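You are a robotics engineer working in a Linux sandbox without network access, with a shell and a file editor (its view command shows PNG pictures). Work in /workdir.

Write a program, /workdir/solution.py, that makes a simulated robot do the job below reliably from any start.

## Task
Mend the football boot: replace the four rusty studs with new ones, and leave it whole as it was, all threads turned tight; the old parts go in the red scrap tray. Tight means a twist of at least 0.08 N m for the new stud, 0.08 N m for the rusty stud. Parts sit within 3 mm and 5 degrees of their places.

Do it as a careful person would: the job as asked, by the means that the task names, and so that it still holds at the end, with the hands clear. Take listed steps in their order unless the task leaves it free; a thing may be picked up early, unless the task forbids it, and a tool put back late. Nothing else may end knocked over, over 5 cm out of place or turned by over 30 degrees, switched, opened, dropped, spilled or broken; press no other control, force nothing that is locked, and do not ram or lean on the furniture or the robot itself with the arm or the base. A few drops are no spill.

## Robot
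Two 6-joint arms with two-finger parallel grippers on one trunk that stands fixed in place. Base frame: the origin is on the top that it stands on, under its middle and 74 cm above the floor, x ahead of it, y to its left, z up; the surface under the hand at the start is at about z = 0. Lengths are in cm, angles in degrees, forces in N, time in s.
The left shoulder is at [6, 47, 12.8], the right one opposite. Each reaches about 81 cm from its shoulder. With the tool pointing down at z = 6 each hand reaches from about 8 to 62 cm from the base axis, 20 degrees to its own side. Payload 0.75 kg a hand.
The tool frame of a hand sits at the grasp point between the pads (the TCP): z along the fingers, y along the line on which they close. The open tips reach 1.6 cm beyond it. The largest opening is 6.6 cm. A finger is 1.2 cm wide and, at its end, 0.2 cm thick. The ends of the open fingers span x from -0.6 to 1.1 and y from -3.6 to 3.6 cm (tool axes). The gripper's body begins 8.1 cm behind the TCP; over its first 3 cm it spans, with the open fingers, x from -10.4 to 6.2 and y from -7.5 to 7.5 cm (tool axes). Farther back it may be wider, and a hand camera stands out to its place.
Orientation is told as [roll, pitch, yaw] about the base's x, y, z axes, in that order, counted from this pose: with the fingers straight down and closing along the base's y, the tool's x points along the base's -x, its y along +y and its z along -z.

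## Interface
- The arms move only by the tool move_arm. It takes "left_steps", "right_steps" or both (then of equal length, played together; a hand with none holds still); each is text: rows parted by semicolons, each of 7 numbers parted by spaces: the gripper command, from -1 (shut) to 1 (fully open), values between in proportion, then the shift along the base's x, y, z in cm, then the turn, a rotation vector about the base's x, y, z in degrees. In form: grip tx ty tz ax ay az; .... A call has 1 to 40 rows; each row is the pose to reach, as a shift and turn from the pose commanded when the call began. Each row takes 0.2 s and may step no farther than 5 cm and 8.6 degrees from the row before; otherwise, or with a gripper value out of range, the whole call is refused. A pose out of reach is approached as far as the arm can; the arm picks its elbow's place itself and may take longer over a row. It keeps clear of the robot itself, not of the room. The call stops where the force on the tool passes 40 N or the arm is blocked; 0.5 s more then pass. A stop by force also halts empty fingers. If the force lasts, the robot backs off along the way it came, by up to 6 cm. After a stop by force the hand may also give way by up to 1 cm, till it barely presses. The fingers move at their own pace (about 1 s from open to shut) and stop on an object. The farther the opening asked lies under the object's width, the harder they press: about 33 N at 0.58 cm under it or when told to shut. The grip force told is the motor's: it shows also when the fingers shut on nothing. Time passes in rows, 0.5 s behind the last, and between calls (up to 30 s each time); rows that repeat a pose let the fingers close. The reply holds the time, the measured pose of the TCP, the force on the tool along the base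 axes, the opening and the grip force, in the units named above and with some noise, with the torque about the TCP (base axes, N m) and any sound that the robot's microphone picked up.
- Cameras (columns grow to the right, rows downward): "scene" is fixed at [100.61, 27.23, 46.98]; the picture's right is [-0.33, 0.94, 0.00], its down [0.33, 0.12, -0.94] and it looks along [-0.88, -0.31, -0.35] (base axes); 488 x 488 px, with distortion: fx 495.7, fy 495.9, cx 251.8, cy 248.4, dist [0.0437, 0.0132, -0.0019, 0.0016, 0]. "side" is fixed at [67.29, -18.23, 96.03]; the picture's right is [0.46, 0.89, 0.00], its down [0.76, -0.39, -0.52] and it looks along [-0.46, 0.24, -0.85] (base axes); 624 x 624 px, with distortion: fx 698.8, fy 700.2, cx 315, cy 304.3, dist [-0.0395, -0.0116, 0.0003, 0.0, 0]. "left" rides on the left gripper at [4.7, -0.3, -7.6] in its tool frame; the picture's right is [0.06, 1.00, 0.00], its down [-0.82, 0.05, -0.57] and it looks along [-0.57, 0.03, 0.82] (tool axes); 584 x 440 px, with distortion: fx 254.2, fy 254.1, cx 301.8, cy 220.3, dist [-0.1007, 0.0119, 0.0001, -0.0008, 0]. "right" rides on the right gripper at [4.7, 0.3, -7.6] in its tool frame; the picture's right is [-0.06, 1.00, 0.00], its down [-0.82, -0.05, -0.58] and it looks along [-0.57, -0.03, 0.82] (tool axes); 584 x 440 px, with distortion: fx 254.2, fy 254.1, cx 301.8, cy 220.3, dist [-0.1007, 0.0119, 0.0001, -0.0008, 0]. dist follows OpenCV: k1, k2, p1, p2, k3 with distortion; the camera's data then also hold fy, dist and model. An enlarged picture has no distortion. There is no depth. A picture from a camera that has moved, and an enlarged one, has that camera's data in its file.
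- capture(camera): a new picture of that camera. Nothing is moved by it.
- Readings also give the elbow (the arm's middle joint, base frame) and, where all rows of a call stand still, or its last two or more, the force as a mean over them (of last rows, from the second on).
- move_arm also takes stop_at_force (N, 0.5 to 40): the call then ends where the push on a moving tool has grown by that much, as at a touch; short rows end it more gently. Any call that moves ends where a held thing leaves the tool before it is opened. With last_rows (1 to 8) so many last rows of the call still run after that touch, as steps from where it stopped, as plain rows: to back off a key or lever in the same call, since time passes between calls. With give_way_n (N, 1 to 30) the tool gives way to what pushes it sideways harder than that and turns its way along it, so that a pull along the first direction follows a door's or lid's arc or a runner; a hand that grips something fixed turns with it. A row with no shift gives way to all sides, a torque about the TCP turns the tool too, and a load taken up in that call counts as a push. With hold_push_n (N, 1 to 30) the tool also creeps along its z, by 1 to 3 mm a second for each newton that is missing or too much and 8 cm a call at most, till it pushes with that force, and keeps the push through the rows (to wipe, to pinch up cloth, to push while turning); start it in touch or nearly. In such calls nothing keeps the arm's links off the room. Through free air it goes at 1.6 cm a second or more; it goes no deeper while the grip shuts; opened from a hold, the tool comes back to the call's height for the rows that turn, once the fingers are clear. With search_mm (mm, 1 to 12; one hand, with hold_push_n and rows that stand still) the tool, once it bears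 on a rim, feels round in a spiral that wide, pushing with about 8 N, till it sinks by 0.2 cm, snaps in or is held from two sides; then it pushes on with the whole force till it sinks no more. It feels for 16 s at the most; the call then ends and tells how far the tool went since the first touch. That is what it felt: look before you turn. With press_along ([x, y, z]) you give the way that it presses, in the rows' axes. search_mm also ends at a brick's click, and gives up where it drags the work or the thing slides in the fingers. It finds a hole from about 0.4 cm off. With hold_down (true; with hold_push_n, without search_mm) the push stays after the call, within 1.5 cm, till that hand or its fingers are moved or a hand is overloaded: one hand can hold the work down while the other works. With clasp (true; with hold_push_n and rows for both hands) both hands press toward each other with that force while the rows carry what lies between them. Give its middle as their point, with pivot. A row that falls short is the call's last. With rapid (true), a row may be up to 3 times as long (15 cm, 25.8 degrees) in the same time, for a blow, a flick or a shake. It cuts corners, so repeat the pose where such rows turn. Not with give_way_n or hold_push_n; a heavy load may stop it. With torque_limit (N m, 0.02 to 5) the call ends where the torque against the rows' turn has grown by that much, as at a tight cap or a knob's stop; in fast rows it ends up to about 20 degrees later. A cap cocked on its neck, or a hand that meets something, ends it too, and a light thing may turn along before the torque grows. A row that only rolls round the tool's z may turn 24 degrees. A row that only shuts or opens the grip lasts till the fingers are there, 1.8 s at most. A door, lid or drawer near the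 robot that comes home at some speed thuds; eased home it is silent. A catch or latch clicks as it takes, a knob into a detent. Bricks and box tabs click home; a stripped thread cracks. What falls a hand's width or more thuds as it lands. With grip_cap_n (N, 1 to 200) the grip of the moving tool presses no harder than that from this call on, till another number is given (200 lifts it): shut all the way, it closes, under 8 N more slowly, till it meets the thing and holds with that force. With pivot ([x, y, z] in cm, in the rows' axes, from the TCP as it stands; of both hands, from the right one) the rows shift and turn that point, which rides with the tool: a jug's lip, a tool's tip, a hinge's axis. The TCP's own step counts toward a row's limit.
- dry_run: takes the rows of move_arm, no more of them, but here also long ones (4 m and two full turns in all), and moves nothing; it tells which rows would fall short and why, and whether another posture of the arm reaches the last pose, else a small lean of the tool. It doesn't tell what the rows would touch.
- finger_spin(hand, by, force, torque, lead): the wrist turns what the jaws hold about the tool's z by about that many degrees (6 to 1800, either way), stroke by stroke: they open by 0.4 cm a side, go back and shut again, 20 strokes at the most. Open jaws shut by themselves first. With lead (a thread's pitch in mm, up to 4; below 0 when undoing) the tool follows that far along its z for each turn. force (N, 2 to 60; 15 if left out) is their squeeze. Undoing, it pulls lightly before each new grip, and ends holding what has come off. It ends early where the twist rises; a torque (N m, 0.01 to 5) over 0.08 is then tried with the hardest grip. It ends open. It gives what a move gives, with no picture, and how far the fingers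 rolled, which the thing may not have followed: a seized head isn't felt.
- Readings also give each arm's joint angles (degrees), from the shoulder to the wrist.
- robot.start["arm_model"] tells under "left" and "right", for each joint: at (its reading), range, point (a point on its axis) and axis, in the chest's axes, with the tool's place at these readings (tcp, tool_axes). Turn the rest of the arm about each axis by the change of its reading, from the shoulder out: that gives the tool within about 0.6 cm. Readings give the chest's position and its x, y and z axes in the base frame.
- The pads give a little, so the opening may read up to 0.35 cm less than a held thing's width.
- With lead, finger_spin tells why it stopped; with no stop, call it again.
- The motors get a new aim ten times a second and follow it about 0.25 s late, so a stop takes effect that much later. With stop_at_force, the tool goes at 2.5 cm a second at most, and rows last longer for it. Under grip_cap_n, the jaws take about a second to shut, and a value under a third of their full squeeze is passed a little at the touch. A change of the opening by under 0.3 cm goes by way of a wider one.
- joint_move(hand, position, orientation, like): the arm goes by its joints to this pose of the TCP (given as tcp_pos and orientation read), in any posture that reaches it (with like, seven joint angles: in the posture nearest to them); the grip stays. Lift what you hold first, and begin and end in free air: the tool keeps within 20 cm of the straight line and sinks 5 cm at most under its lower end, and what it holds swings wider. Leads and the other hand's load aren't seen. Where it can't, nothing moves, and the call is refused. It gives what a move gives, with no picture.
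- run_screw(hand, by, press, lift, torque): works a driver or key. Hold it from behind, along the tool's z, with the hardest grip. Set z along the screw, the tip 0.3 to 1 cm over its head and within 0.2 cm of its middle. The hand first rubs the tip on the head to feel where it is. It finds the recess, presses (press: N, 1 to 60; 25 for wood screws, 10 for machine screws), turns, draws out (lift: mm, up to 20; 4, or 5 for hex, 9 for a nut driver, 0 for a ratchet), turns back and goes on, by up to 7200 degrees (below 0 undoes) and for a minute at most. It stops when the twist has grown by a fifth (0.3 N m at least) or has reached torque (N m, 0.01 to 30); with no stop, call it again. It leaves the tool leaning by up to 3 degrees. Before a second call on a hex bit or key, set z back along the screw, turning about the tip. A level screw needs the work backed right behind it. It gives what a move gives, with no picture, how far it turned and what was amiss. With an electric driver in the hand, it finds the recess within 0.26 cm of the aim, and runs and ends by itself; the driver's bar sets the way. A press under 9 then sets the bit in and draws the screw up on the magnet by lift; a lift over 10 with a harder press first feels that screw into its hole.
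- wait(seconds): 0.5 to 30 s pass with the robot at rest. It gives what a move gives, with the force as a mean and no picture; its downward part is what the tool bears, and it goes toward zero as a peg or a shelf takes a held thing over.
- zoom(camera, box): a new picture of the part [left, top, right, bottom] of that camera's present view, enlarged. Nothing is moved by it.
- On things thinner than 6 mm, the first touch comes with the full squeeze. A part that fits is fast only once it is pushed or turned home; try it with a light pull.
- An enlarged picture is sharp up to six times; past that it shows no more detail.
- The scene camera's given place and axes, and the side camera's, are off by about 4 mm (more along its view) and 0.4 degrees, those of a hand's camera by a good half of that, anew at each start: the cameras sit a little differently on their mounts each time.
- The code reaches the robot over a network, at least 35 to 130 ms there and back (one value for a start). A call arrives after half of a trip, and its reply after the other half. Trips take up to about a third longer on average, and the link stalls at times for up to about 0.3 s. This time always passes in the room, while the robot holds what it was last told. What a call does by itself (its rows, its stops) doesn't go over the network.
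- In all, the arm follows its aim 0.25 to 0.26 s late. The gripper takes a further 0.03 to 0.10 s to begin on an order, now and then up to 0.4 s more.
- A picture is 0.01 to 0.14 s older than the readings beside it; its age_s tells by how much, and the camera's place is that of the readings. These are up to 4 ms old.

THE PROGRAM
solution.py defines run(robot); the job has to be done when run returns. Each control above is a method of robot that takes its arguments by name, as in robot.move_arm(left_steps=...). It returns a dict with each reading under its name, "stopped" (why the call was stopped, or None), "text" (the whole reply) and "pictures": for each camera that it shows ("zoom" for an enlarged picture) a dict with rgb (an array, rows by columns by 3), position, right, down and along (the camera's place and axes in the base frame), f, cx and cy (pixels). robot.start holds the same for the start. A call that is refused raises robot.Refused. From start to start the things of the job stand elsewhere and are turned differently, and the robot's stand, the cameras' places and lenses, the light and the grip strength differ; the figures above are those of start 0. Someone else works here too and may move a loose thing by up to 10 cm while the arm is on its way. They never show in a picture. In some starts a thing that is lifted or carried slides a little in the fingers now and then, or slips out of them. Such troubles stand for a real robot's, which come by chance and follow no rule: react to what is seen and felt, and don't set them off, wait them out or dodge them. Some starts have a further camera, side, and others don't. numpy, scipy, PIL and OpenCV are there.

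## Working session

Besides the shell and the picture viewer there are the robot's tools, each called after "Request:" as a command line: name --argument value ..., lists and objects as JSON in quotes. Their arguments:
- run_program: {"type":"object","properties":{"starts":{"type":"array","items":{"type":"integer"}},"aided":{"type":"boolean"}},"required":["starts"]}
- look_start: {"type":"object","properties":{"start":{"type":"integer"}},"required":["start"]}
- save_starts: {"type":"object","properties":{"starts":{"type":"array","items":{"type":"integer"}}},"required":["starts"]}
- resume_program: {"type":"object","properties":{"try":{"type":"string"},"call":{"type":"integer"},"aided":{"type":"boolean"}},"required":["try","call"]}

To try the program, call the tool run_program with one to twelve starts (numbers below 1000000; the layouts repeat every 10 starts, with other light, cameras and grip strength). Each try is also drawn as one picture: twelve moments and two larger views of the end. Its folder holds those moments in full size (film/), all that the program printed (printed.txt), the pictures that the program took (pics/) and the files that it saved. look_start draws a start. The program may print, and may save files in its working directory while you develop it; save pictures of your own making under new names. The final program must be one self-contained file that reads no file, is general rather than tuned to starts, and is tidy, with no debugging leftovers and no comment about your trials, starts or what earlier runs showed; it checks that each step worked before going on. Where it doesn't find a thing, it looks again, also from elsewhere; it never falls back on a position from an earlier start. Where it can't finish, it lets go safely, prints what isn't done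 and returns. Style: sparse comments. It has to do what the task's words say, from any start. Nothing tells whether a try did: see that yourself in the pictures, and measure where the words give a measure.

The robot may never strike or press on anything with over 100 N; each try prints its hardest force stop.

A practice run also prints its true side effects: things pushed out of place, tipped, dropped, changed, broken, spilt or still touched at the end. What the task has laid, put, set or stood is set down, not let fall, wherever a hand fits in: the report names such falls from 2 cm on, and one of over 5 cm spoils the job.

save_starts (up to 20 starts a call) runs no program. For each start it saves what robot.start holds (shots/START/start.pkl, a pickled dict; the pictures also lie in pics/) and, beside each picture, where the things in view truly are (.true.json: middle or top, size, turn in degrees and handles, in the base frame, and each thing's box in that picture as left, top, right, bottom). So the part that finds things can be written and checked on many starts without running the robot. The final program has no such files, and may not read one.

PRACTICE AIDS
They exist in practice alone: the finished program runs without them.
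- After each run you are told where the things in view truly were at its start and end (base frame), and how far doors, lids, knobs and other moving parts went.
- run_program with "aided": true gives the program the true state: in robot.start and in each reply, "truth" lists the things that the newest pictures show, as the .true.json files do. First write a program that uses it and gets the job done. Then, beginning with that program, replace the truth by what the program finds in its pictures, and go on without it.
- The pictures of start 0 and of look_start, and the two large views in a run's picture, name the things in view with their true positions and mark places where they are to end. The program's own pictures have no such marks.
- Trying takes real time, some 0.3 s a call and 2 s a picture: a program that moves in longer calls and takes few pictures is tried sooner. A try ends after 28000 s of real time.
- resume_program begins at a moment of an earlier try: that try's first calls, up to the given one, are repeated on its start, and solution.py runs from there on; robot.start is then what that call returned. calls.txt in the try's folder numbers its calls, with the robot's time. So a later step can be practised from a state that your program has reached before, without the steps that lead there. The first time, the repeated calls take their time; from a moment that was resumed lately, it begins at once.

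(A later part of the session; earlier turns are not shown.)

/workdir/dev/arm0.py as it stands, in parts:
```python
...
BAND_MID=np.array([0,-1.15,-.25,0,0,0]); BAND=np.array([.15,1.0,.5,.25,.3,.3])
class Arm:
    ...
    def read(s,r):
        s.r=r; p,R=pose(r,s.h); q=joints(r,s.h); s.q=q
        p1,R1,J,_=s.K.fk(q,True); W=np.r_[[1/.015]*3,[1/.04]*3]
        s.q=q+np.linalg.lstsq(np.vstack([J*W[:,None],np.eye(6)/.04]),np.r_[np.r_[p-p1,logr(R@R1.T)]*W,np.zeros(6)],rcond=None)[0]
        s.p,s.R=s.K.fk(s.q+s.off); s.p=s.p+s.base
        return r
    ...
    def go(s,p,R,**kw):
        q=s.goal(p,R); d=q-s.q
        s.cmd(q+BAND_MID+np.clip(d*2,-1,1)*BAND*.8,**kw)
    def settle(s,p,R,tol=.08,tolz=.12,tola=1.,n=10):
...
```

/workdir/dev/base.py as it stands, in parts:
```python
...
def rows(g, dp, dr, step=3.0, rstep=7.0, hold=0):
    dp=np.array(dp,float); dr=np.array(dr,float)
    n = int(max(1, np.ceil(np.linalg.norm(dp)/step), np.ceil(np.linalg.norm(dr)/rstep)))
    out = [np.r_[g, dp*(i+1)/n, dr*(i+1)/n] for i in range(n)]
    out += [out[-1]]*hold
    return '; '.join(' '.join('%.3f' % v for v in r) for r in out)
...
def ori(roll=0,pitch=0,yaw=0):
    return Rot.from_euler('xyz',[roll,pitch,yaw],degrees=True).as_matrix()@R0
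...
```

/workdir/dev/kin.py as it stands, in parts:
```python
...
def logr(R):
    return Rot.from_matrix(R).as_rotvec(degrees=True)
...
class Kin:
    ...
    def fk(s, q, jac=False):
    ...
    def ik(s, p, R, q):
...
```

View /workdir/v/m.png

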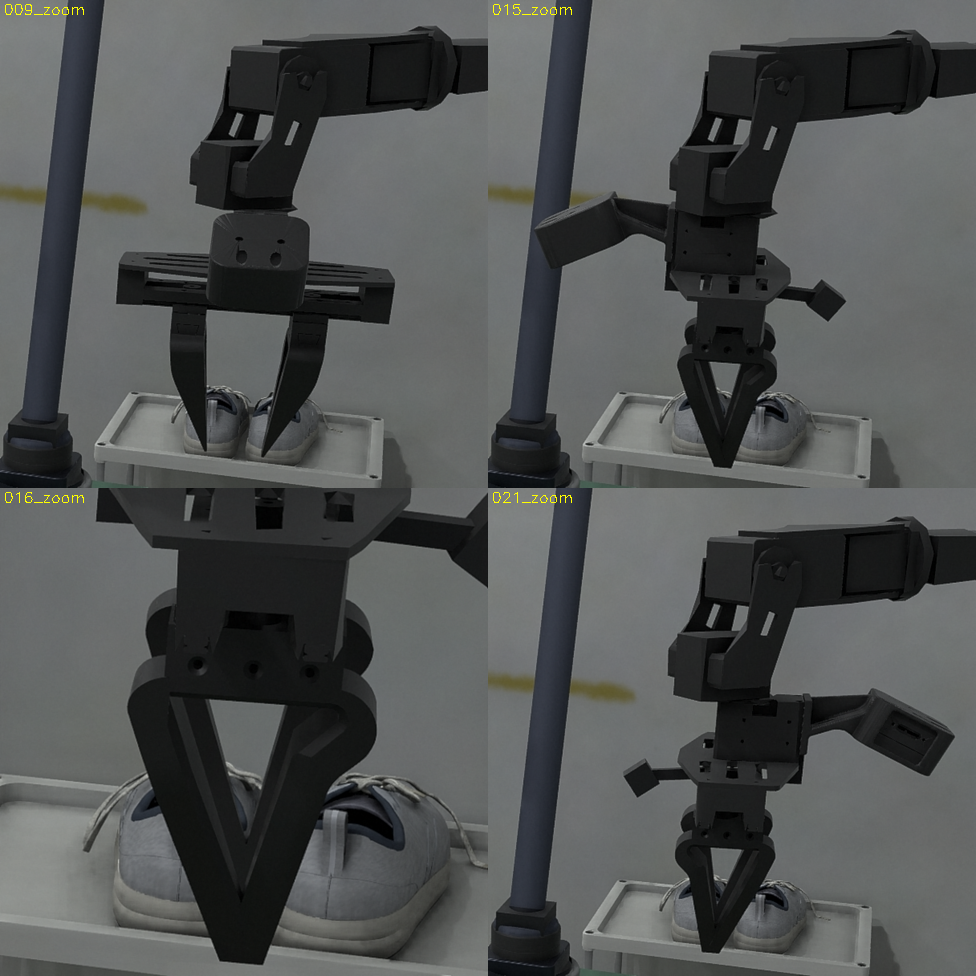

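```bash
cd /workdir; for i in 3 4 5; do echo "== e$i"; cat dev/e$i.py; done; head -c 5000 runs/005_start0/printed.txt; echo; head -c 3000 runs/006_start0/printed.txt
```

```text
== e3
def run(robot):
    h='left'
    def pr(t,r): print(t,r['time_s'],*[r[h+k] for k in('_tcp_pos','_orientation','_contact_force')])
    def mv(t,dp=(0,0,0),dr=(0,0,0),hold=1,**kw): pr(t,robot.move_arm(left_steps=rows(1,dp,dr,hold=hold),**kw))
    robot.move_arm(right_steps=rows(1,[0,-25,0],[0,0,0],step=4))
    mv('go',[5,0,-5])
    for i in range(4): mv('zero')
    for i in range(6): mv('roll',dr=[0,0,.3])
    for i in range(6): mv('x',dp=[0.01,0,0])
    for i in range(3): mv('roll',dr=[0,0,8])
    for i in range(4): mv('zero')
    pr('jm',robot.joint_move(hand=h,position=[32,10,26],orientation=[0,0,0]))
    for i in range(4): mv('zero')
    for i in range(6): mv('roll',dr=[0,0,.3])
    for i in range(6): mv('x',dp=[0.01,0,0])
    for i in range(6): mv('x',dp=[0.1,0,0])
    for i in range(6): pr('w',robot.wait(seconds=.5))
== e4
def run(robot):
    robot.move_arm(right_steps=rows(1,[0,-25,0],[0,0,0],step=4))
    a=Arm(robot,'left',[0.81,0.89,0.07,-1.79,0.32,-0.26],[0.42,0,0.57])
    S=np.array([29.75,9.8,14.5]); R=ori(0,0,-20)
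    a.go(S+[0,0,5],R); a.grip(3.2); a.settle(S+[0,0,3.6],R); a.show('above')
    print(near(a.look('above',S),S))
    a.go(S+[0,0,2.2],R,step=.5); a.settle(S+[0,0,1.8],R); a.show('at')
    print(near(a.look('at',S),S))
    a.spin(by=-360,force=20,lead=-1.0); print(near(a.look('s1',S),S))
    for i in range(3):
        a.spin(by=-720,force=20,lead=-1.0); print(near(a.look('s2',S),S))
        if a.r['left_grip_force']>5: break
    a.g=-1
    a.go(a.p+[0,0,2],a.R,step=.5); a.show('up'); print(near(a.look('up',S+[0,0,1]),S))
    a.look('full')
    pickle.dump(a.log,open('log.pkl','wb'))
== e5
def run(robot):
    robot.move_arm(right_steps=rows(1,[0,-25,0],[0,0,0],step=4))
    a=Arm(robot,'left',[0.81,0.89,0.07,-1.79,0.32,-0.26],[0.42,0,0.57])
    S=np.array([29.75,9.8,14.5]); R=ori(0,0,-20)
    a.go(S+[0,0,5],R); a.grip(3.0); a.settle(S+[0,0,3.6],R); a.show('above')
    a.roll(-165); R=a.R; R=ori(0,0,Rot.from_matrix(R@R0).as_euler('xyz',degrees=True)[2])
    a.go(S+[0,0,2.2],R,step=.5); a.settle(S+[0,0,1.85],R,tol=.1,n=6); a.show('at')
    for i in range(7):
        a.grip(0,grip_cap_n=20); a.show('shut')
        a.roll(165,dz=.1); print(near(a.look('s',S),S))
        z=a.p[2]; qc=a.qc.copy(); p,Rc=a.K.fk(a.qc)
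        a.cmd(a.K.ik(p+[0,0,1.5],Rc,a.qc)[0],step=.5,hold=1); a.show('pull')
        if a.p[2]-z>.45: break
        a.cmd(qc)
        a.grip(3.0); a.roll(-165)
    a.go(a.p+[0,0,1],a.R,step=.5); a.roll(40); a.show('up'); print(near(a.look('up',S+[0,0,1]),S))
    a.settle(S+[1.5,0,5],ori(0,0,0)); a.look('hole',S,25)
    a.look('full')
    pickle.dump(a.log,open('log.pkl','wb'))
settle 5 [  1.1   2.5 -21.2] [ 0.9 -1.5 -3.7] [ 0.5 -1.6  0. ] [-0.9 -0.2  0.2] [-0.6  0.1  0.1]
above t 7.8 p [29.81  9.79 18.09] o [ -0.4  -0.5 -20. ] F [0.5, -0.6, -1.7] T [-0.26, -0.1, -0.01] gap 3.18 0.1 
[('rus', [29.7, 9.8, 14.9], -90.0, 0)]
settle 10 [ 1.9 -1.9 -5.3] [ 1.7 -2.2  1.6] [ 1.1 -2.9  0. ] [-0.3 -0.2 -3. ] [-0.1 -1.1 -0. ] [ 0.5 -1.3  0.8] [ 1.2 -0.9  1.3] [-1.  -2.1  1.3] [-1.2 -1.3  0.4] [-1.  -1.2  0.5]
at t 17.6 p [29.73  9.77 16.28] o [ -0.1  -0.2 -19.9] F [-6.1, 9.2, -3.0] T [-0.04, 0.04, 0.02] gap 3.18 0.0 
[('rus', [29.7, 9.8, 14.9], -90.0, 0)]
spin {'by': -360, 'force': 20, 'lead': -1.0} t 80.5 p [29.9   9.72 16.83] o [  0.4   0.1 110.5] F [-2.5, 3.8, -2.7] T [-0.22, -0.08, 0.01] gap 6.59 0.1 
    ['fingers rolled: -263.0', 'strokes: 4']
[('rus', [29.8, 9.8, 15.0], 128.0, 0)]
spin {'by': -720, 'force': 20, 'lead': -1.0} t 153.3 p [29.75  9.69 16.42] o [  1.4   0.3 100.3] F [-1.1, -1.9, 2.6] T [0.08, -0.12, 0.08] gap 6.55 0.0 
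    ['fingers rolled: -102.0', 'strokes: 4']
[('rus', [29.8, 9.8, 15.0], -131.0, 0)]
spin {'by': -720, 'force': 20, 'lead': -1.0} t 252.9 p [29.85  9.63 15.91] o [  1.7   0.1 118.1] F [1.8, -4.9, 4.3] T [0.25, 0.14, -0.02] gap 6.55 0.1 
    ['fingers rolled: -352.0', 'strokes: 6']
[('rus', [29.8, 9.8, 15.1], 117.0, 0)]
spin {'by': -720, 'force': 20, 'lead': -1.0} t 322.3 p [29.49  8.81 15.96] o [ 2.2  2.7 93.8] F [-4.5, 2.3, 0.4] T [0.0, -0.14, 0.11] gap 6.51 0.1 
    ['fingers rolled: -117.0', 'strokes: 4']
[('rus', [29.7, 9.9, 15.1], 149.0, 0)]
up t 324.2 p [29.91  8.92 17.59] o [ 2.   2.5 93.7] F [-0.3, 0.8, -4.5] T [-0.23, -0.07, 0.02] gap 0.0 26.2 
[('rus', [29.7, 9.9, 15.1], 135.0, 0)]

settle 5 [  1.1   2.5 -21.2] [ 0.9 -1.5 -3.7] [ 0.5 -1.6  0. ] [-0.9 -0.2  0.2] [-0.6  0.1  0.1]
above t 7.8 p [29.81  9.79 18.09] o [ -0.4  -0.5 -20. ] F [0.5, -0.6, -1.7] T [-0.26, -0.1, -0.01] gap 3.0 0.1 
roll -165 q6 -164.1 t 10.3 p [29.74  9.93 18.83] o [ -1.4  -0.5 137.3] F [-6.3, 8.2, -3.5] T [-0.22, -0.07, 0.04] gap 3.0 0.2 
    ["left joints allow a turn about the tool's z of: [10.0, -340.0]"]
settle 4 [  0.9  -1.3 -14.2] [ 0.1 -0.8 -2.5] [-0.  -0.2 -1.8] [ 0.2 -0.5  0.3]
at t 14.1 p [29.73  9.85 16.32] o [ -0.1  -0.  137.5] F [3.2, -3.8, 4.3] T [0.26, 0.1, 0.01] gap 3.0 0.0 
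shut t 15.2 p [29.76  9.88 16.3 ] o [  0.   -0.1 137.3] F [2.0, -3.7, 2.2] T [0.1, 0.03, 0.04] gap 2.04 20.3 
roll 165 q6 165.3 t 19.4 p [29.69  9.07 16.22] o [ -0.5   2.4 106.7] F [-0.2, 1.1, -2.5] T [0.13, 0.17, -0.04] gap 0.0 25.8 stopped in row 15 (left hand): the held thing left the tool; the commanded pose is now the measured one
    ["left joints allow a turn about the tool's z of: [340.0, -10.0]", 'stopped in row 15 (left hand): the held thing left the tool; the commanded pose is now the measured one']
[('rus', [29.4, 10.5, 14.9], -89.0, 0)]
pull t 20.3 p [29.69  9.06 16.23] o [ -0.5   2.4 106.6] F [-2.3, 3.7, -2.3] T [-0.21, -0.06, 0.01] gap 0.0 25.9 stopped in row 1 (left hand): the held thing left the tool; the commanded pose is now the measured one
roll -165 q6 -163.1 t 25.9 p [32.64 11.9  16.  ] o [ -1.5   1.8 142.1] F [13.0, 17.5, 4.6] T [0.17, 0.27, 0.37] gap 2.7 0.1 
    ["left joints allow a turn about the tool's z of: [10.0, -340.0]"]
shut t 27.3 p [31.71 10.89 15.94] o [ -0.4   1.9 139.9] F [9.1, 9.8, 5.9] T [-0.11, -0.06, 0.17] gap 0.0 8.4 
roll 165 q6 164.1 t 30.9 p [29.63  9.79 15.58] o [  0.7   1.1 106.5] F [-4.0, 5.1, -1.3] T [0.02, -0.09, -0.01] gap 0.0 8.3 
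    ["left joints allow a turn about the tool's z of: [340.0, -10.0]"]
[('rus', [31.5, 9.1, 14.9], -91.0, 0)]
pull t 32.4 p [29.69  9.79 16.77] o [  0.9   0.7 107.4] F [-5.5, 7.7, -4.1] T [-0.17, -0.21, -0.05] gap 0.0 8.2 
roll 40 q6 40.7 t 35.5 p [29.69  9.68 17.8 ] o [ -1.    0.2 -17.1] F [2.7, -6.6, 2.0] T [0.26, 0.08, -0.04] gap 0.0 8.4 
    ["left joints allow a turn about the tool's z of: [210.0, -130.0]"]
up t 35.5 p [29.69  9.68 17.8 ] o [ -1.    0.2 -17.1] F [2.7, -6.6, 2.0] T [0.26, 0.08, -0.04] gap 0.0 8.4 
[('rus', [31.5, 9.1, 14.9], -91.0, 0)]
settle 6 [15.6  1.2 17. ] [ 3.6 -1.8  6.4] [ 0.2 -1.1 -0.1] [-0.9 -0.8 -0.4] [-0.9 -0.7 -0.7] [-0.2 -0.  -0.7]
```

```bash
cd /workdir; cat > dev/e11.py <<'E'
def play(a,Q,**kw):
    p0,Ra=a.K.fk(a.qc); out=[]
    for q in Q:
        p,R=a.K.fk(q); out.append(np.r_[a.g,p-p0,logr(R@Ra.T)])
    a.read(a.robot.move_arm(**{a.h+'_steps':'; '.join(' '.join('%.4f'%v for v in r) for r in out)},**kw)); a.qc=np.array(Q[-1])
    return a.q.copy()
def run(robot):
    robot.move_arm(right_steps=rows(1,[0,-25,0],[0,0,0],step=4))
    a=Arm(robot,'left'); D=[]
    a.go([32,4,22],ori(0,0,-30)); a.settle([32,4,22],ori(0,0,-30),n=3)
    q0=a.q.copy(); mid=q0+BAND_MID; E=np.eye(6)
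    def rec(tag,Q):
        b=a.q.copy(); q=play(a,Q); D.append((tag,np.array(Q),b,q,a.r)); print(tag,'lag',a.qc-q,'dq',q-b,'F',a.r['left_contact_force'])
    for j,st,n in((1,.2,16),(2,.15,14)):
        for sg in(1,-1):
            for i in range(n if sg>0 else int(n*1.6)): rec('stair%d'%j,[a.qc+sg*st*E[j]])
        rec('mid',[a.q+BAND_MID])
    for j,b in((1,1.3),(2,.9)):
        for A in(1,1.3,1.6,2,2.5):
            for sg in(1,1,-1,-1):
                m=a.q+BAND_MID; rec('pulse%d %.1f'%(j,A*sg),[m+sg*A*b*E[j],m])
    for k in range(10):
        m=mid+(np.random.default_rng(k).normal(size=6)*[.3,.5,.5,.5,.5,.5] if k>3 else 0)
        B=np.array([.25,1.3,.9,.35,.5,.4])
        rec('dither',[m+B*A*s for A,s in zip([1.7,1.6,1.5,1.4,1.3,1.2,1.1,1.,.8,0],[1,-1]*5)])
    pickle.dump(D,open('log.pkl','wb'))
E
cat dev/base.py dev/kin.py dev/arm0.py dev/e11.py > solution.py
```

```text
(no output)
```

Request:
run_program --starts '[0]'

```text
start 0: the program crashed; ended at 109 s after 125 calls; force stops 0; side effects: none; picture: runs/014_start0/film.png
truly, at the start (base frame, cm): new stud middle [20.9, 24.9, 1.1], turned 39.0 degrees; new stud middle [34.3, 9.8, 15.1], turned -90.0 degrees; new stud middle [38.3, 25.2, 1.1], turned -61.0 degrees; new stud middle [37.7, 16.6, 1.1], turned -144.0 degrees; new stud middle [29.0, -8.2, 15.1], turned -90.0 degrees; new stud middle [40.6, 32.3, 1.1], turned 68.0 degrees; rusty stud middle [29.7, 9.8, 14.9], turned -90.0 degrees; rusty stud middle [28.8, -2.6, 14.9], turned -90.0 degrees; rusty stud middle [35.5, -2.6, 14.9], turned -90.0 degrees; rusty stud middle [34.9, -8.2, 14.9], turned -90.0 degrees; scrap top [29.2, -26.3, 0.4], turned -83.0 degrees; football boot middle [32.0, -0.7, 7.3], turned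 -90.0 degrees; stud board middle [31.0, 27.8, 0.9], turned -90.0 degrees; red scrap tray middle [29.2, -26.3, 1.2], turned -83.0 degrees
truly, at the end (base frame, cm): new stud middle [20.9, 24.9, 1.1], turned 39.0 degrees; new stud middle [34.3, 9.8, 15.1], turned -90.0 degrees; new stud middle [38.3, 25.2, 1.1], turned -61.0 degrees; new stud middle [37.7, 16.6, 1.1], turned -144.0 degrees; new stud middle [29.0, -8.2, 15.1], turned -90.0 degrees; new stud middle [40.6, 32.3, 1.1], turned 68.0 degrees; rusty stud middle [29.7, 9.8, 14.9], turned -90.0 degrees; rusty stud middle [28.8, -2.6, 14.9], turned -90.0 degrees; rusty stud middle [35.5, -2.6, 14.9], turned -90.0 degrees; rusty stud middle [34.9, -8.2, 14.9], turned -90.0 degrees; scrap top [29.2, -26.3, 0.4], turned -83.0 degrees; football boot middle [32.0, -0.7, 7.3], turned -90.0 degrees; red scrap tray middle [29.2, -26.3, 1.2], turned -83.0 degrees; stud board middle [31.0, 27.8, 0.9], turned -90.0 degrees
.1   0.77  0.23  0.13] F [-3.8, 3.2, -7.5]
pulse2 1.6 lag [ 0.29 -1.16  0.12 -0.68 -0.34 -0.  ] dq [-0.29  0.01 -0.37  0.68  0.34  0.  ] F [-3.0, 3.8, -7.3]
pulse2 -1.6 lag [ 0.17 -1.12  0.16 -0.74 -0.01 -0.08] dq [-0.17 -0.03 -0.41  0.74  0.01  0.08] F [8.1, -12.1, 10.7]
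pulse2 -1.6 lag [ 0.23 -1.08  0.87 -0.6  -0.34 -0.02] dq [-0.23 -0.07 -1.12  0.6   0.34  0.02] F [1.4, -4.5, 1.7]
pulse2 2.0 lag [ 0.22 -1.17 -0.86 -0.56  0.27 -0.08] dq [-0.22  0.02  0.61  0.56 -0.27  0.08] F [7.6, -9.8, 6.2]
pulse2 2.0 lag [ 0.24 -1.12  0.36 -0.63 -0.52 -0.17] dq [-0.24 -0.03 -0.61  0.63  0.52  0.17] F [0.2, -1.3, -1.3]
pulse2 -2.0 lag [ 0.12 -1.07 -0.65 -0.54  0.44 -0.15] dq [-0.12 -0.08  0.4   0.54 -0.44  0.15] F [3.4, -5.7, -0.1]
pulse2 -2.0 lag [-0.   -1.15 -0.38 -0.43  0.08 -0.39] dq [ 0.    0.    0.13  0.43 -0.08  0.39] F [9.9, -14.3, 11.4]
pulse2 2.5 lag [ 0.01 -1.03 -1.15 -0.59  0.26 -0.46] dq [-0.01 -0.12  0.9   0.59 -0.26  0.46] F [0.1, -0.4, -5.4]
pulse2 2.5 lag [ 0.09 -1.14 -0.31 -0.65 -0.06 -0.39] dq [-0.09 -0.01  0.06  0.65  0.06  0.39] F [-1.3, 1.8, -4.7]
pulse2 -2.5 lag [ 0.03 -1.17  0.94 -0.58 -0.39 -0.63] dq [-0.03  0.02 -1.19  0.58  0.39  0.63] F [7.8, -10.9, 9.8]
pulse2 -2.5 lag [ 0.04 -1.04  1.42 -0.69 -0.65 -0.71] dq [-0.04 -0.11 -1.67  0.69  0.65  0.71] F [7.1, -7.8, 8.2]
Traceback (most recent call last):
  File "solution.py", line 180, in run
    rec('dither',[m+B*A*s for A,s in zip([1.7,1.6,1.5,1.4,1.3,1.2,1.1,1.,.8,0],[1,-1]*5)])
    ~~~^^^^^^^^^^^^^^^^^^^^^^^^^^^^^^^^^^^^^^^^^^^^^^^^^^^^^^^^^^^^^^^^^^^^^^^^^^^^^^^^^^^
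  File "solution.py", line 168, in rec
    b=a.q.copy(); q=play(a,Q); D.append((tag,np.array(Q),b,q,a.r)); print(tag,'lag',a.qc-q,'dq',q-b,'F',a.r['left_contact_force'])
                    ~~~~^^^^^
  File "solution.py", line 160, in play
    a.read(a.robot.move_arm(**{a.h+'_steps':'; '.join(' '.join('%.4f'%v for v in r) for r in out)},**kw)); a.qc=np.array(Q[-1])
           ~~~~~~~~~~~~~~~~^^^^^^^^^^^^^^^^^^^^^^^^^^^^^^^^^^^^^^^^^^^^^^^^^^^^^^^^^^^^^^^^^^^^^^^^^^^^^
Refused: row 1 steps farther than a row can; nothing moved
```

```bash
cd /workdir; cat runs/014_start0/printed.txt
```

```text
settle 3 [ 0.7 -1.6 -9.3] [-1.4  0.4 -3.6] [-1.8 -0.3  3.2]
stair1 lag [ 0.36  0.62 -1.3  -0.71  0.46  0.18] dq [ 0.08  0.03 -0.06 -0.    0.03  0.14] F [4.3, -5.0, 4.3]
stair1 lag [ 0.36  0.81 -1.33 -0.59  0.54  0.19] dq [ 0.    0.01  0.03 -0.12 -0.07 -0.01] F [-1.1, 3.4, -0.8]
stair1 lag [ 0.34  1.01 -1.32 -0.55  0.54  0.19] dq [ 0.02  0.   -0.01 -0.05 -0.01  0.  ] F [-2.0, 3.8, 0.0]
stair1 lag [ 0.33  0.88 -1.18 -0.59  0.39  0.18] dq [ 0.01  0.33 -0.14  0.04  0.15  0.01] F [-7.8, 12.0, -6.0]
stair1 lag [ 0.32  1.02 -1.16 -0.59  0.4   0.18] dq [ 0.01  0.06 -0.02  0.   -0.01  0.  ] F [-8.2, 12.5, -6.1]
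stair1 lag [ 0.32  1.04 -1.17 -0.64  0.39  0.17] dq [-0.    0.18  0.01  0.05  0.01  0.  ] F [-5.1, 9.3, -3.9]
stair1 lag [ 0.32  0.88 -1.   -0.62  0.27  0.17] dq [ 0.    0.36 -0.17 -0.01  0.12 -0.  ] F [-7.4, 12.8, -5.5]
stair1 lag [ 0.31  1.02 -0.91 -0.62  0.24  0.22] dq [ 0.01  0.06 -0.09 -0.    0.03 -0.04] F [-4.0, 6.8, -2.1]
stair1 lag [ 0.28  1.09 -0.99 -0.61  0.41  0.21] dq [ 0.02  0.13  0.08 -0.01 -0.17  0.01] F [-1.8, 2.8, 1.7]
stair1 lag [ 0.29  1.25 -1.47 -0.61  0.7   0.21] dq [-0.    0.04  0.48  0.   -0.29 -0.  ] F [1.6, -3.5, 5.3]
stair1 lag [ 0.3   1.41 -1.71 -0.61  0.83  0.21] dq [-0.01  0.03  0.24  0.   -0.13 -0.01] F [-0.7, 0.6, 1.6]
stair1 lag [ 0.28  1.38 -1.73 -0.62  0.84  0.2 ] dq [ 0.02  0.23  0.02  0.01 -0.01  0.01] F [-4.0, 6.1, -1.0]
stair1 lag [ 0.29  1.27 -1.73 -0.68  0.88  0.21] dq [-0.01  0.31  0.    0.05 -0.04 -0.  ] F [-4.4, 7.3, -2.3]
stair1 lag [ 0.28  1.38 -1.7  -0.68  0.98  0.2 ] dq [ 0.    0.09 -0.02  0.   -0.1   0.  ] F [0.6, -1.3, 4.7]
stair1 lag [ 0.31  1.31 -1.69 -0.7   0.95  0.21] dq [-0.02  0.27 -0.01  0.02  0.02 -0.01] F [-4.6, 7.2, -1.9]
stair1 lag [ 0.3   1.41 -1.89 -0.71  0.98  0.21] dq [ 0.01  0.09  0.2   0.01 -0.02  0.  ] F [2.7, -4.2, 5.3]
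stair1 lag [ 0.3   1.24 -1.99 -0.71  1.06  0.21] dq [-0.   -0.03  0.1  -0.   -0.08 -0.  ] F [-2.1, 2.1, -0.1]
stair1 lag [ 0.3   1.05 -1.91 -0.71  0.74  0.21] dq [ 0.   -0.   -0.07  0.01  0.32 -0.  ] F [-7.5, 14.2, -6.2]
stair1 lag [ 0.31  0.81 -1.83 -0.71  0.72  0.22] dq [-0.01  0.04 -0.09 -0.    0.01 -0.01] F [5.5, -8.1, 4.1]
stair1 lag [ 0.3   0.61 -1.6  -0.71  0.68  0.21] dq [ 0.02 -0.   -0.23 -0.    0.05  0.01] F [-6.7, 9.5, -5.4]
stair1 lag [ 0.28  0.4  -1.59 -0.64  0.57  0.21] dq [ 0.01  0.01 -0.01 -0.07  0.1  -0.  ] F [-4.4, 6.0, -3.7]
stair1 lag [ 0.27  0.22 -1.5  -0.64  0.46  0.21] dq [ 0.01 -0.02 -0.09  0.    0.12  0.01] F [-5.7, 10.3, -6.5]
stair1 lag [ 0.27  0.02 -1.47 -0.62  0.5   0.21] dq [ 0.   -0.   -0.03 -0.02 -0.04 -0.  ] F [-1.7, 3.1, -3.1]
stair1 lag [ 0.27 -0.17 -1.47 -0.62  0.49  0.21] dq [ 0.   -0.01 -0.01 -0.    0.01 -0.  ] F [-0.5, 0.8, -2.6]
stair1 lag [ 0.28 -0.35 -1.69 -0.66  0.75  0.21] dq [-0.01 -0.01  0.22  0.04 -0.26 -0.  ] F [6.3, -11.4, 2.6]
stair1 lag [ 0.27 -0.53 -1.61 -0.62  0.58  0.21] dq [ 0.01 -0.03 -0.08 -0.04  0.17  0.  ] F [-2.3, 4.3, -6.4]
stair1 lag [ 0.28 -0.69 -1.13 -0.66  0.34  0.2 ] dq [-0.01 -0.04 -0.48  0.04  0.25  0.  ] F [0.4, -1.0, -3.3]
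stair1 lag [ 0.29 -0.89 -0.5  -0.7   0.17  0.2 ] dq [-0.01  0.   -0.63  0.04  0.17  0.  ] F [7.6, -12.6, 4.7]
stair1 lag [ 0.29 -1.06 -0.68 -0.69  0.28  0.2 ] dq [-0.   -0.03  0.18 -0.   -0.12 -0.  ] F [2.3, -4.7, -1.2]
stair1 lag [ 0.29 -1.21 -0.7  -0.68  0.17  0.21] dq [ 0.   -0.05  0.03 -0.02  0.12 -0.  ] F [-1.0, 1.3, -5.2]
stair1 lag [ 0.29 -1.1  -1.   -0.72  0.39  0.2 ] dq [ 0.   -0.31  0.3   0.04 -0.22  0.01] F [10.0, -17.4, 6.2]
stair1 lag [ 0.29 -1.21 -1.09 -0.72  0.4   0.2 ] dq [-0.   -0.09  0.09 -0.   -0.01 -0.  ] F [3.5, -7.7, -0.1]
stair1 lag [ 0.29 -1.19 -1.08 -0.73  0.3   0.2 ] dq [-0.01 -0.22 -0.01  0.02  0.1  -0.  ] F [7.8, -12.2, 3.6]
stair1 lag [ 0.28 -1.38 -0.73 -0.71  0.03  0.2 ] dq [ 0.01 -0.01 -0.35 -0.02  0.27  0.  ] F [-1.8, 2.6, -5.7]
stair1 lag [ 0.33 -1.55 -0.7  -0.82  0.03  0.21] dq [-0.04 -0.03 -0.03  0.1  -0.   -0.01] F [3.2, -7.5, -0.9]
stair1 lag [ 0.27 -0.91 -1.23 -0.69  0.56  0.19] dq [ 0.05 -0.83  0.52 -0.12 -0.52  0.02] F [10.5, -16.0, 6.6]
stair1 lag [ 0.28 -1.   -1.42 -0.69  0.65  0.19] dq [-0.01 -0.12  0.19 -0.   -0.09 -0.  ] F [4.0, -5.7, -2.0]
stair1 lag [ 0.26 -1.2  -0.5  -0.64 -0.04  0.19] dq [ 0.02 -0.   -0.93 -0.05  0.68  0.01] F [-1.5, 3.1, -6.1]
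stair1 lag [ 0.28 -1.38 -0.4  -0.68  0.06  0.19] dq [-0.02 -0.02 -0.09  0.04 -0.09 -0.01] F [9.5, -14.3, 5.2]
stair1 lag [ 0.28 -1.37 -0.48 -0.7   0.07  0.19] dq [ 0.   -0.21  0.08  0.02 -0.01  0.  ] F [7.7, -13.4, 3.2]
stair1 lag [ 0.28 -1.19 -0.59 -0.74  0.07  0.19] dq [-0.01 -0.38  0.11  0.04 -0.    0.  ] F [9.8, -16.4, 7.1]
mid lag [-0.01 -1.15 -0.27 -0.39  0.04 -0.  ] dq [ 0.01 -0.    0.02  0.39 -0.04  0.  ] F [4.5, -8.4, 2.0]
stair2 lag [ 0.01 -1.13 -0.61 -0.41  0.17  0.01] dq [-0.02 -0.01  0.48  0.02 -0.13 -0.01] F [10.2, -16.4, 6.9]
stair2 lag [-0.01 -0.82 -1.24 -0.37  0.58  0.01] dq [ 0.02 -0.32  0.78 -0.04 -0.41  0.  ] F [8.1, -13.5, 4.4]
stair2 lag [-0.01 -0.8  -1.09 -0.37  0.57  0.01] dq [ 0.   -0.01  0.01  0.    0.01  0.  ] F [4.9, -8.1, 0.6]
stair2 lag [ 0.05 -0.77 -0.78 -0.6   0.17  0.01] dq [-0.06 -0.04 -0.17  0.23  0.4  -0.  ] F [-3.1, 3.4, -5.0]
stair2 lag [ 0.09 -0.76 -0.61 -0.68  0.18  0.02] dq [-0.04 -0.01 -0.02  0.09 -0.01 -0.01] F [7.7, -12.1, 4.5]
stair2 lag [ 0.1  -0.75 -0.67 -0.69  0.16  0.02] dq [-0.01 -0.01  0.21  0.    0.02 -0.  ] F [8.1, -14.1, 5.7]
stair2 lag [ 0.09 -0.75 -0.91 -0.69  0.3   0.02] dq [ 0.01  0.    0.38  0.01 -0.13  0.  ] F [8.9, -14.3, 5.9]
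stair2 lag [ 0.08 -0.72 -0.92 -0.68  0.31  0.02] dq [ 0.01 -0.03  0.16 -0.02 -0.01  0.  ] F [8.7, -14.2, 5.9]
stair2 lag [ 0.08 -0.74 -1.19 -0.68  0.51  0.02] dq [-0.    0.02  0.43  0.   -0.2  -0.  ] F [10.2, -16.2, 5.8]
stair2 lag [ 0.1  -0.66 -1.26 -0.7   0.59  0.03] dq [-0.01 -0.08  0.21  0.02 -0.08 -0.  ] F [7.6, -12.1, 3.5]
stair2 lag [ 0.09 -0.66 -0.93 -0.69  0.06  0.02] dq [ 0.01 -0.   -0.18 -0.01  0.53  0.  ] F [-2.9, 4.9, -7.1]
stair2 lag [ 0.08 -0.64 -0.73 -0.67  0.03  0.02] dq [ 0.01 -0.02 -0.04 -0.02  0.03  0.  ] F [5.1, -7.9, 2.5]
stair2 lag [ 0.08 -0.62 -0.88 -0.69  0.28  0.02] dq [-0.01 -0.02  0.3   0.02 -0.25 -0.  ] F [8.4, -13.8, 6.3]
stair2 lag [ 0.08 -0.63 -0.75 -0.69  0.28  0.02] dq [0.   0.01 0.02 0.   0.   0.  ] F [6.3, -12.0, 3.4]
stair2 lag [ 0.09 -0.56 -0.99 -0.69  0.3   0.02] dq [-0.01 -0.07  0.1  -0.   -0.02 -0.  ] F [3.0, -6.1, 0.0]
stair2 lag [ 0.08 -0.54 -1.15 -0.66  0.39  0.02] dq [ 0.01 -0.01  0.   -0.02 -0.08  0.  ] F [8.1, -14.2, 5.7]
stair2 lag [ 0.09 -0.54 -1.29 -0.66  0.39  0.03] dq [-0.01 -0.   -0.01 -0.    0.   -0.  ] F [0.4, -2.3, -1.7]
stair2 lag [ 0.12 -0.52 -1.04 -0.7   0.08  0.03] dq [-0.03 -0.02 -0.4   0.03  0.3  -0.01] F [-3.2, 5.4, -5.9]
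stair2 lag [ 0.1  -0.53 -0.98 -0.67  0.2   0.03] dq [ 0.01  0.01 -0.21 -0.03 -0.12  0.  ] F [7.2, -10.3, 4.2]
stair2 lag [ 0.13 -0.48 -0.97 -0.66  0.2   0.04] dq [-0.02 -0.04 -0.16 -0.01 -0.   -0.01] F [-3.1, 6.2, -5.8]
stair2 lag [ 0.15 -0.43 -0.6  -0.69 -0.11  0.05] dq [-0.02 -0.05 -0.51  0.03  0.31 -0.01] F [-5.2, 7.7, -6.4]
stair2 lag [ 0.15 -0.44 -0.55 -0.67 -0.21  0.05] dq [ 0.    0.   -0.2  -0.02  0.1   0.  ] F [-5.7, 8.2, -5.7]
stair2 lag [ 0.15 -0.47 -0.83 -0.67 -0.03  0.05] dq [-0.    0.03  0.13 -0.   -0.18 -0.  ] F [7.4, -11.9, 5.9]
stair2 lag [ 0.17 -0.46 -1.45 -0.67  0.47  0.01] dq [-0.02 -0.02  0.46 -0.   -0.5   0.03] F [6.0, -10.6, 3.4]
stair2 lag [ 0.18 -0.43 -1.59 -0.69  0.5   0.02] dq [-0.01 -0.02 -0.    0.02 -0.03 -0.  ] F [4.3, -8.0, 1.5]
stair2 lag [ 0.16 -0.4  -1.56 -0.69  0.32  0.  ] dq [ 0.02 -0.03 -0.18  0.01  0.19  0.01] F [-3.8, 4.4, -6.6]
stair2 lag [ 0.18 -0.4  -1.09 -0.68  0.13  0.01] dq [-0.02 -0.01 -0.62 -0.01  0.18 -0.01] F [5.7, -9.1, 4.3]
stair2 lag [ 0.19 -0.37 -1.32 -0.67  0.22  0.02] dq [-0.01 -0.02  0.08 -0.   -0.09 -0.01] F [-0.7, -0.2, -2.8]
stair2 lag [ 0.19 -0.38 -1.2  -0.67  0.19  0.02] dq [ 0.    0.   -0.28 -0.    0.03  0.  ] F [-4.2, 5.5, -5.9]
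stair2 lag [ 0.21 -0.34 -1.25 -0.66  0.21  0.03] dq [-0.02 -0.03 -0.1  -0.01 -0.02 -0.01] F [2.7, -3.2, -0.8]
stair2 lag [ 0.22 -0.34 -1.3  -0.7   0.19  0.03] dq [-0.02  0.   -0.09  0.04  0.02 -0.  ] F [-3.0, 6.1, -5.3]
stair2 lag [ 0.22 -0.3  -1.38 -0.68  0.18  0.03] dq [ 0.   -0.04 -0.07 -0.02  0.01 -0.  ] F [-3.0, 4.1, -4.2]
stair2 lag [ 0.21 -0.27 -0.8  -0.67  0.03  0.03] dq [ 0.01 -0.02 -0.73 -0.01  0.15  0.  ] F [-5.4, 8.1, -6.1]
stair2 lag [ 0.2  -0.29 -0.87 -0.67  0.    0.03] dq [ 0.    0.01 -0.08  0.    0.03  0.  ] F [-1.6, 4.4, -4.4]
stair2 lag [ 0.24 -0.27 -0.11 -0.69 -0.38  0.04] dq [-0.03 -0.02 -0.91  0.02  0.38 -0.01] F [-0.2, -2.1, 0.9]
stair2 lag [ 0.23 -0.26 -0.44 -0.67 -0.08  0.04] dq [ 0.01 -0.01  0.18 -0.02 -0.3  -0.  ] F [5.6, -9.3, 5.5]
mid lag [ 0.01 -1.15 -0.46 -0.41  0.09  0.01] dq [-0.01 -0.    0.21  0.41 -0.09 -0.01] F [3.7, -5.6, -0.6]
pulse1 1.0 lag [ 0.06 -1.16 -0.68 -0.71  0.16 -0.01] dq [-0.06  0.01  0.43  0.71 -0.16  0.01] F [9.0, -15.4, 5.9]
pulse1 1.0 lag [ 0.19 -1.12 -0.53 -0.68  0.11  0.06] dq [-0.19 -0.03  0.28  0.68 -0.11 -0.06] F [4.8, -9.0, 2.5]
pulse1 -1.0 lag [ 0.11 -0.38 -0.66 -0.44  0.22  0.01] dq [-0.11 -0.77  0.41  0.44 -0.22 -0.01] F [-0.1, 0.1, -1.5]
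pulse1 -1.0 lag [ 0.2  -0.65 -0.74 -0.55  0.12 -0.01] dq [-0.2  -0.5   0.49  0.55 -0.12  0.01] F [9.5, -13.6, 7.3]
pulse1 1.3 lag [ 0.18 -1.13 -0.75 -0.63  0.17  0.01] dq [-0.18 -0.02  0.5   0.63 -0.17 -0.01] F [9.5, -15.2, 6.4]
pulse1 1.3 lag [ 0.07 -1.15 -0.75 -0.59  0.1   0.02] dq [-0.07 -0.    0.5   0.59 -0.1  -0.02] F [1.2, -3.8, -2.4]
pulse1 -1.3 lag [ 0.1  -0.06 -0.56 -0.47  0.1  -0.  ] dq [-0.1  -1.09  0.31  0.47 -0.1   0.  ] F [5.3, -9.4, 5.6]
pulse1 -1.3 lag [ 0.22 -0.28 -0.84 -0.61  0.31 -0.01] dq [-0.22 -0.87  0.59  0.61 -0.31  0.01] F [6.9, -11.6, 6.6]
pulse1 1.6 lag [ 0.34 -0.92 -1.11 -0.6   0.33  0.21] dq [-0.34 -0.23  0.86  0.6  -0.33 -0.21] F [9.9, -16.1, 7.4]
pulse1 1.6 lag [ 0.17 -1.02 -0.88 -0.54  0.14  0.03] dq [-0.17 -0.13  0.63  0.54 -0.14 -0.03] F [-1.9, 3.0, -5.7]
pulse1 -1.6 lag [ 0.18 -0.11 -0.17 -0.62  0.04  0.06] dq [-0.18 -1.04 -0.08  0.62 -0.04 -0.06] F [4.6, -8.2, 5.2]
pulse1 -1.6 lag [ 0.14 -0.77 -0.14 -0.55 -0.1  -0.01] dq [-0.14 -0.38 -0.11  0.55  0.1   0.01] F [1.4, -2.6, 2.1]
pulse1 2.0 lag [ 0.2  -1.15  0.52 -0.51 -0.42  0.  ] dq [-0.2   0.   -0.77  0.51  0.42 -0.  ] F [5.9, -9.1, 4.7]
pulse1 2.0 lag [ 0.28 -1.14  0.17 -0.62 -0.48  0.02] dq [-0.28 -0.01 -0.42  0.62  0.48 -0.02] F [0.8, -4.2, -0.9]
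pulse1 -2.0 lag [ 0.12 -0.32  0.9  -0.62 -0.87 -0.25] dq [-0.12 -0.83 -1.15  0.62  0.87  0.25] F [-6.6, 10.1, -8.1]
pulse1 -2.0 lag [ 0.09 -0.74  1.19 -0.67 -0.89 -0.09] dq [-0.09 -0.41 -1.44  0.67  0.89  0.09] F [-6.6, 8.8, -8.5]
pulse1 2.5 lag [ 0.   -1.66 -0.13 -0.59 -0.34 -0.38] dq [-0.    0.51 -0.12  0.59  0.34  0.38] F [1.4, -1.1, -4.1]
pulse1 2.5 lag [ 0.24 -1.64  0.35 -0.64 -0.54 -0.1 ] dq [-0.24  0.49 -0.6   0.64  0.54  0.1 ] F [-1.2, 0.9, -5.7]
pulse1 -2.5 lag [ 0.18 -0.07  0.72 -0.62 -0.59 -0.08] dq [-0.18 -1.08 -0.97  0.62  0.59  0.08] F [-1.5, 1.8, 0.9]
pulse1 -2.5 lag [ 0.02  0.34 -0.36 -0.56  0.2  -0.11] dq [-0.02 -1.49  0.11  0.56 -0.2   0.11] F [3.3, -3.2, 5.3]
pulse2 1.0 lag [ 0.02 -1.13 -0.43 -0.58  0.01 -0.1 ] dq [-0.02 -0.02  0.18  0.58 -0.01  0.1 ] F [-0.3, 0.4, -4.5]
pulse2 1.0 lag [ 0.01 -1.15  0.06 -0.55 -0.09 -0.21] dq [-0.01 -0.   -0.31  0.55  0.09  0.21] F [-3.1, 4.2, -7.0]
pulse2 -1.0 lag [ 0.1  -1.13  0.24 -0.54 -0.22 -0.07] dq [-0.1  -0.02 -0.49  0.54  0.22  0.07] F [8.4, -12.0, 8.7]
pulse2 -1.0 lag [ 0.21 -1.11  0.36 -0.65 -0.12  0.01] dq [-0.21 -0.04 -0.61  0.65  0.12 -0.01] F [5.4, -9.0, 5.9]
pulse2 1.3 lag [ 0.14 -1.13  0.05 -0.56 -0.34 -0.03] dq [-0.14 -0.02 -0.3   0.56  0.34  0.03] F [-3.7, 4.9, -8.3]
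pulse2 1.3 lag [ 0.12 -1.1   0.55 -0.53 -0.62 -0.13] dq [-0.12 -0.05 -0.8   0.53  0.62  0.13] F [-5.1, 5.0, -8.0]
pulse2 -1.3 lag [ 0.16 -1.14 -0.15 -0.6   0.12 -0.07] dq [-0.16 -0.01 -0.1   0.6  -0.12  0.07] F [5.0, -6.8, 3.2]
pulse2 -1.3 lag [ 0.1  -1.13  0.06 -0.52 -0.05  0.02] dq [-0.1  -0.02 -0.31  0.52  0.05 -0.02] F [8.7, -12.5, 10.4]
pulse2 1.6 lag [ 0.32 -1.09 -0.15 -0.77 -0.23 -0.13] dq [-0.32 -0.06 -0.1   0.77  0.23  0.13] F [-3.8, 3.2, -7.5]
pulse2 1.6 lag [ 0.29 -1.16  0.12 -0.68 -0.34 -0.  ] dq [-0.29  0.01 -0.37  0.68  0.34  0.  ] F [-3.0, 3.8, -7.3]
pulse2 -1.6 lag [ 0.17 -1.12  0.16 -0.74 -0.01 -0.08] dq [-0.17 -0.03 -0.41  0.74  0.01  0.08] F [8.1, -12.1, 10.7]
pulse2 -1.6 lag [ 0.23 -1.08  0.87 -0.6  -0.34 -0.02] dq [-0.23 -0.07 -1.12  0.6   0.34  0.02] F [1.4, -4.5, 1.7]
pulse2 2.0 lag [ 0.22 -1.17 -0.86 -0.56  0.27 -0.08] dq [-0.22  0.02  0.61  0.56 -0.27  0.08] F [7.6, -9.8, 6.2]
pulse2 2.0 lag [ 0.24 -1.12  0.36 -0.63 -0.52 -0.17] dq [-0.24 -0.03 -0.61  0.63  0.52  0.17] F [0.2, -1.3, -1.3]
pulse2 -2.0 lag [ 0.12 -1.07 -0.65 -0.54  0.44 -0.15] dq [-0.12 -0.08  0.4   0.54 -0.44  0.15] F [3.4, -5.7, -0.1]
pulse2 -2.0 lag [-0.   -1.15 -0.38 -0.43  0.08 -0.39] dq [ 0.    0.    0.13  0.43 -0.08  0.39] F [9.9, -14.3, 11.4]
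pulse2 2.5 lag [ 0.01 -1.03 -1.15 -0.59  0.26 -0.46] dq [-0.01 -0.12  0.9   0.59 -0.26  0.46] F [0.1, -0.4, -5.4]
pulse2 2.5 lag [ 0.09 -1.14 -0.31 -0.65 -0.06 -0.39] dq [-0.09 -0.01  0.06  0.65  0.06  0.39] F [-1.3, 1.8, -4.7]
pulse2 -2.5 lag [ 0.03 -1.17  0.94 -0.58 -0.39 -0.63] dq [-0.03  0.02 -1.19  0.58  0.39  0.63] F [7.8, -10.9, 9.8]
pulse2 -2.5 lag [ 0.04 -1.04  1.42 -0.69 -0.65 -0.71] dq [-0.04 -0.11 -1.67  0.69  0.65  0.71] F [7.1, -7.8, 8.2]
Traceback (most recent call last):
  File "solution.py", line 180, in run
    rec('dither',[m+B*A*s for A,s in zip([1.7,1.6,1.5,1.4,1.3,1.2,1.1,1.,.8,0],[1,-1]*5)])
    ~~~^^^^^^^^^^^^^^^^^^^^^^^^^^^^^^^^^^^^^^^^^^^^^^^^^^^^^^^^^^^^^^^^^^^^^^^^^^^^^^^^^^^
  File "solution.py", line 168, in rec
    b=a.q.copy(); q=play(a,Q); D.append((tag,np.array(Q),b,q,a.r)); print(tag,'lag',a.qc-q,'dq',q-b,'F',a.r['left_contact_force'])
                    ~~~~^^^^^
  File "solution.py", line 160, in play
    a.read(a.robot.move_arm(**{a.h+'_steps':'; '.join(' '.join('%.4f'%v for v in r) for r in out)},**kw)); a.qc=np.array(Q[-1])
           ~~~~~~~~~~~~~~~~^^^^^^^^^^^^^^^^^^^^^^^^^^^^^^^^^^^^^^^^^^^^^^^^^^^^^^^^^^^^^^^^^^^^^^^^^^^^^
Refused: row 1 steps farther than a row can; nothing moved
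```

```bash
cd /workdir; cat > dev/e12.py <<'E'
def run(robot):
    robot.move_arm(right_steps=rows(1,[0,-25,0],[0,0,0],step=4))
    a=Arm(robot,'left')
    def jm(p,o): return a.read(robot.joint_move(hand='left',position=list(p),orientation=list(o)))
    def series(tag,f,n=12):
        Q=[];F=[];t=a.r['time_s']
        for i in range(n):
            a.read(f(i)); Q.append(a.q-q0); F.append(a.r['left_contact_force'][1])
        Q=np.array(Q); print(tag,'dt %.2f'%((a.r['time_s']-t)/n))
        for j in (1,2,4): print('   q%d'%j,Q[:,j])
        print('   F ',np.array(F).round(0))
    mv=lambda dp=(0,0,0),dr=(0,0,0),hold=0,**kw: robot.move_arm(left_steps=rows(1,dp,dr,hold=hold),**kw)
    for P,o in(([32,4,22],[0,0,-30]),([30,25,8],[0,0,0])):
        jm(P,o); q0=a.K.ik(np.array(P,float),ori(*o),a.q)[0]; print(P,q0)
        series('jm same',lambda i:jm(P,o),8)
        series('zero',lambda i:mv(),5)
        series('x',lambda i:mv([.02*(-1)**i,0,0]))
        series('x hold',lambda i:mv([.02*(-1)**i,0,0],hold=3))
        series('roll',lambda i:mv(dr=[0,0,.05*(-1)**i]))
        series('roll hold',lambda i:mv(dr=[0,0,.05*(-1)**i],hold=3))
        series('jm small',lambda i:jm(np.array(P)+[.02*(-1)**i,0,0],o))
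        series('jm down',lambda i:jm(np.array(P)+[0,0,-.1*i],o),16)
E
cat dev/base.py dev/kin.py dev/arm0.py dev/e12.py > solution.py
```

```text
(no output)
```

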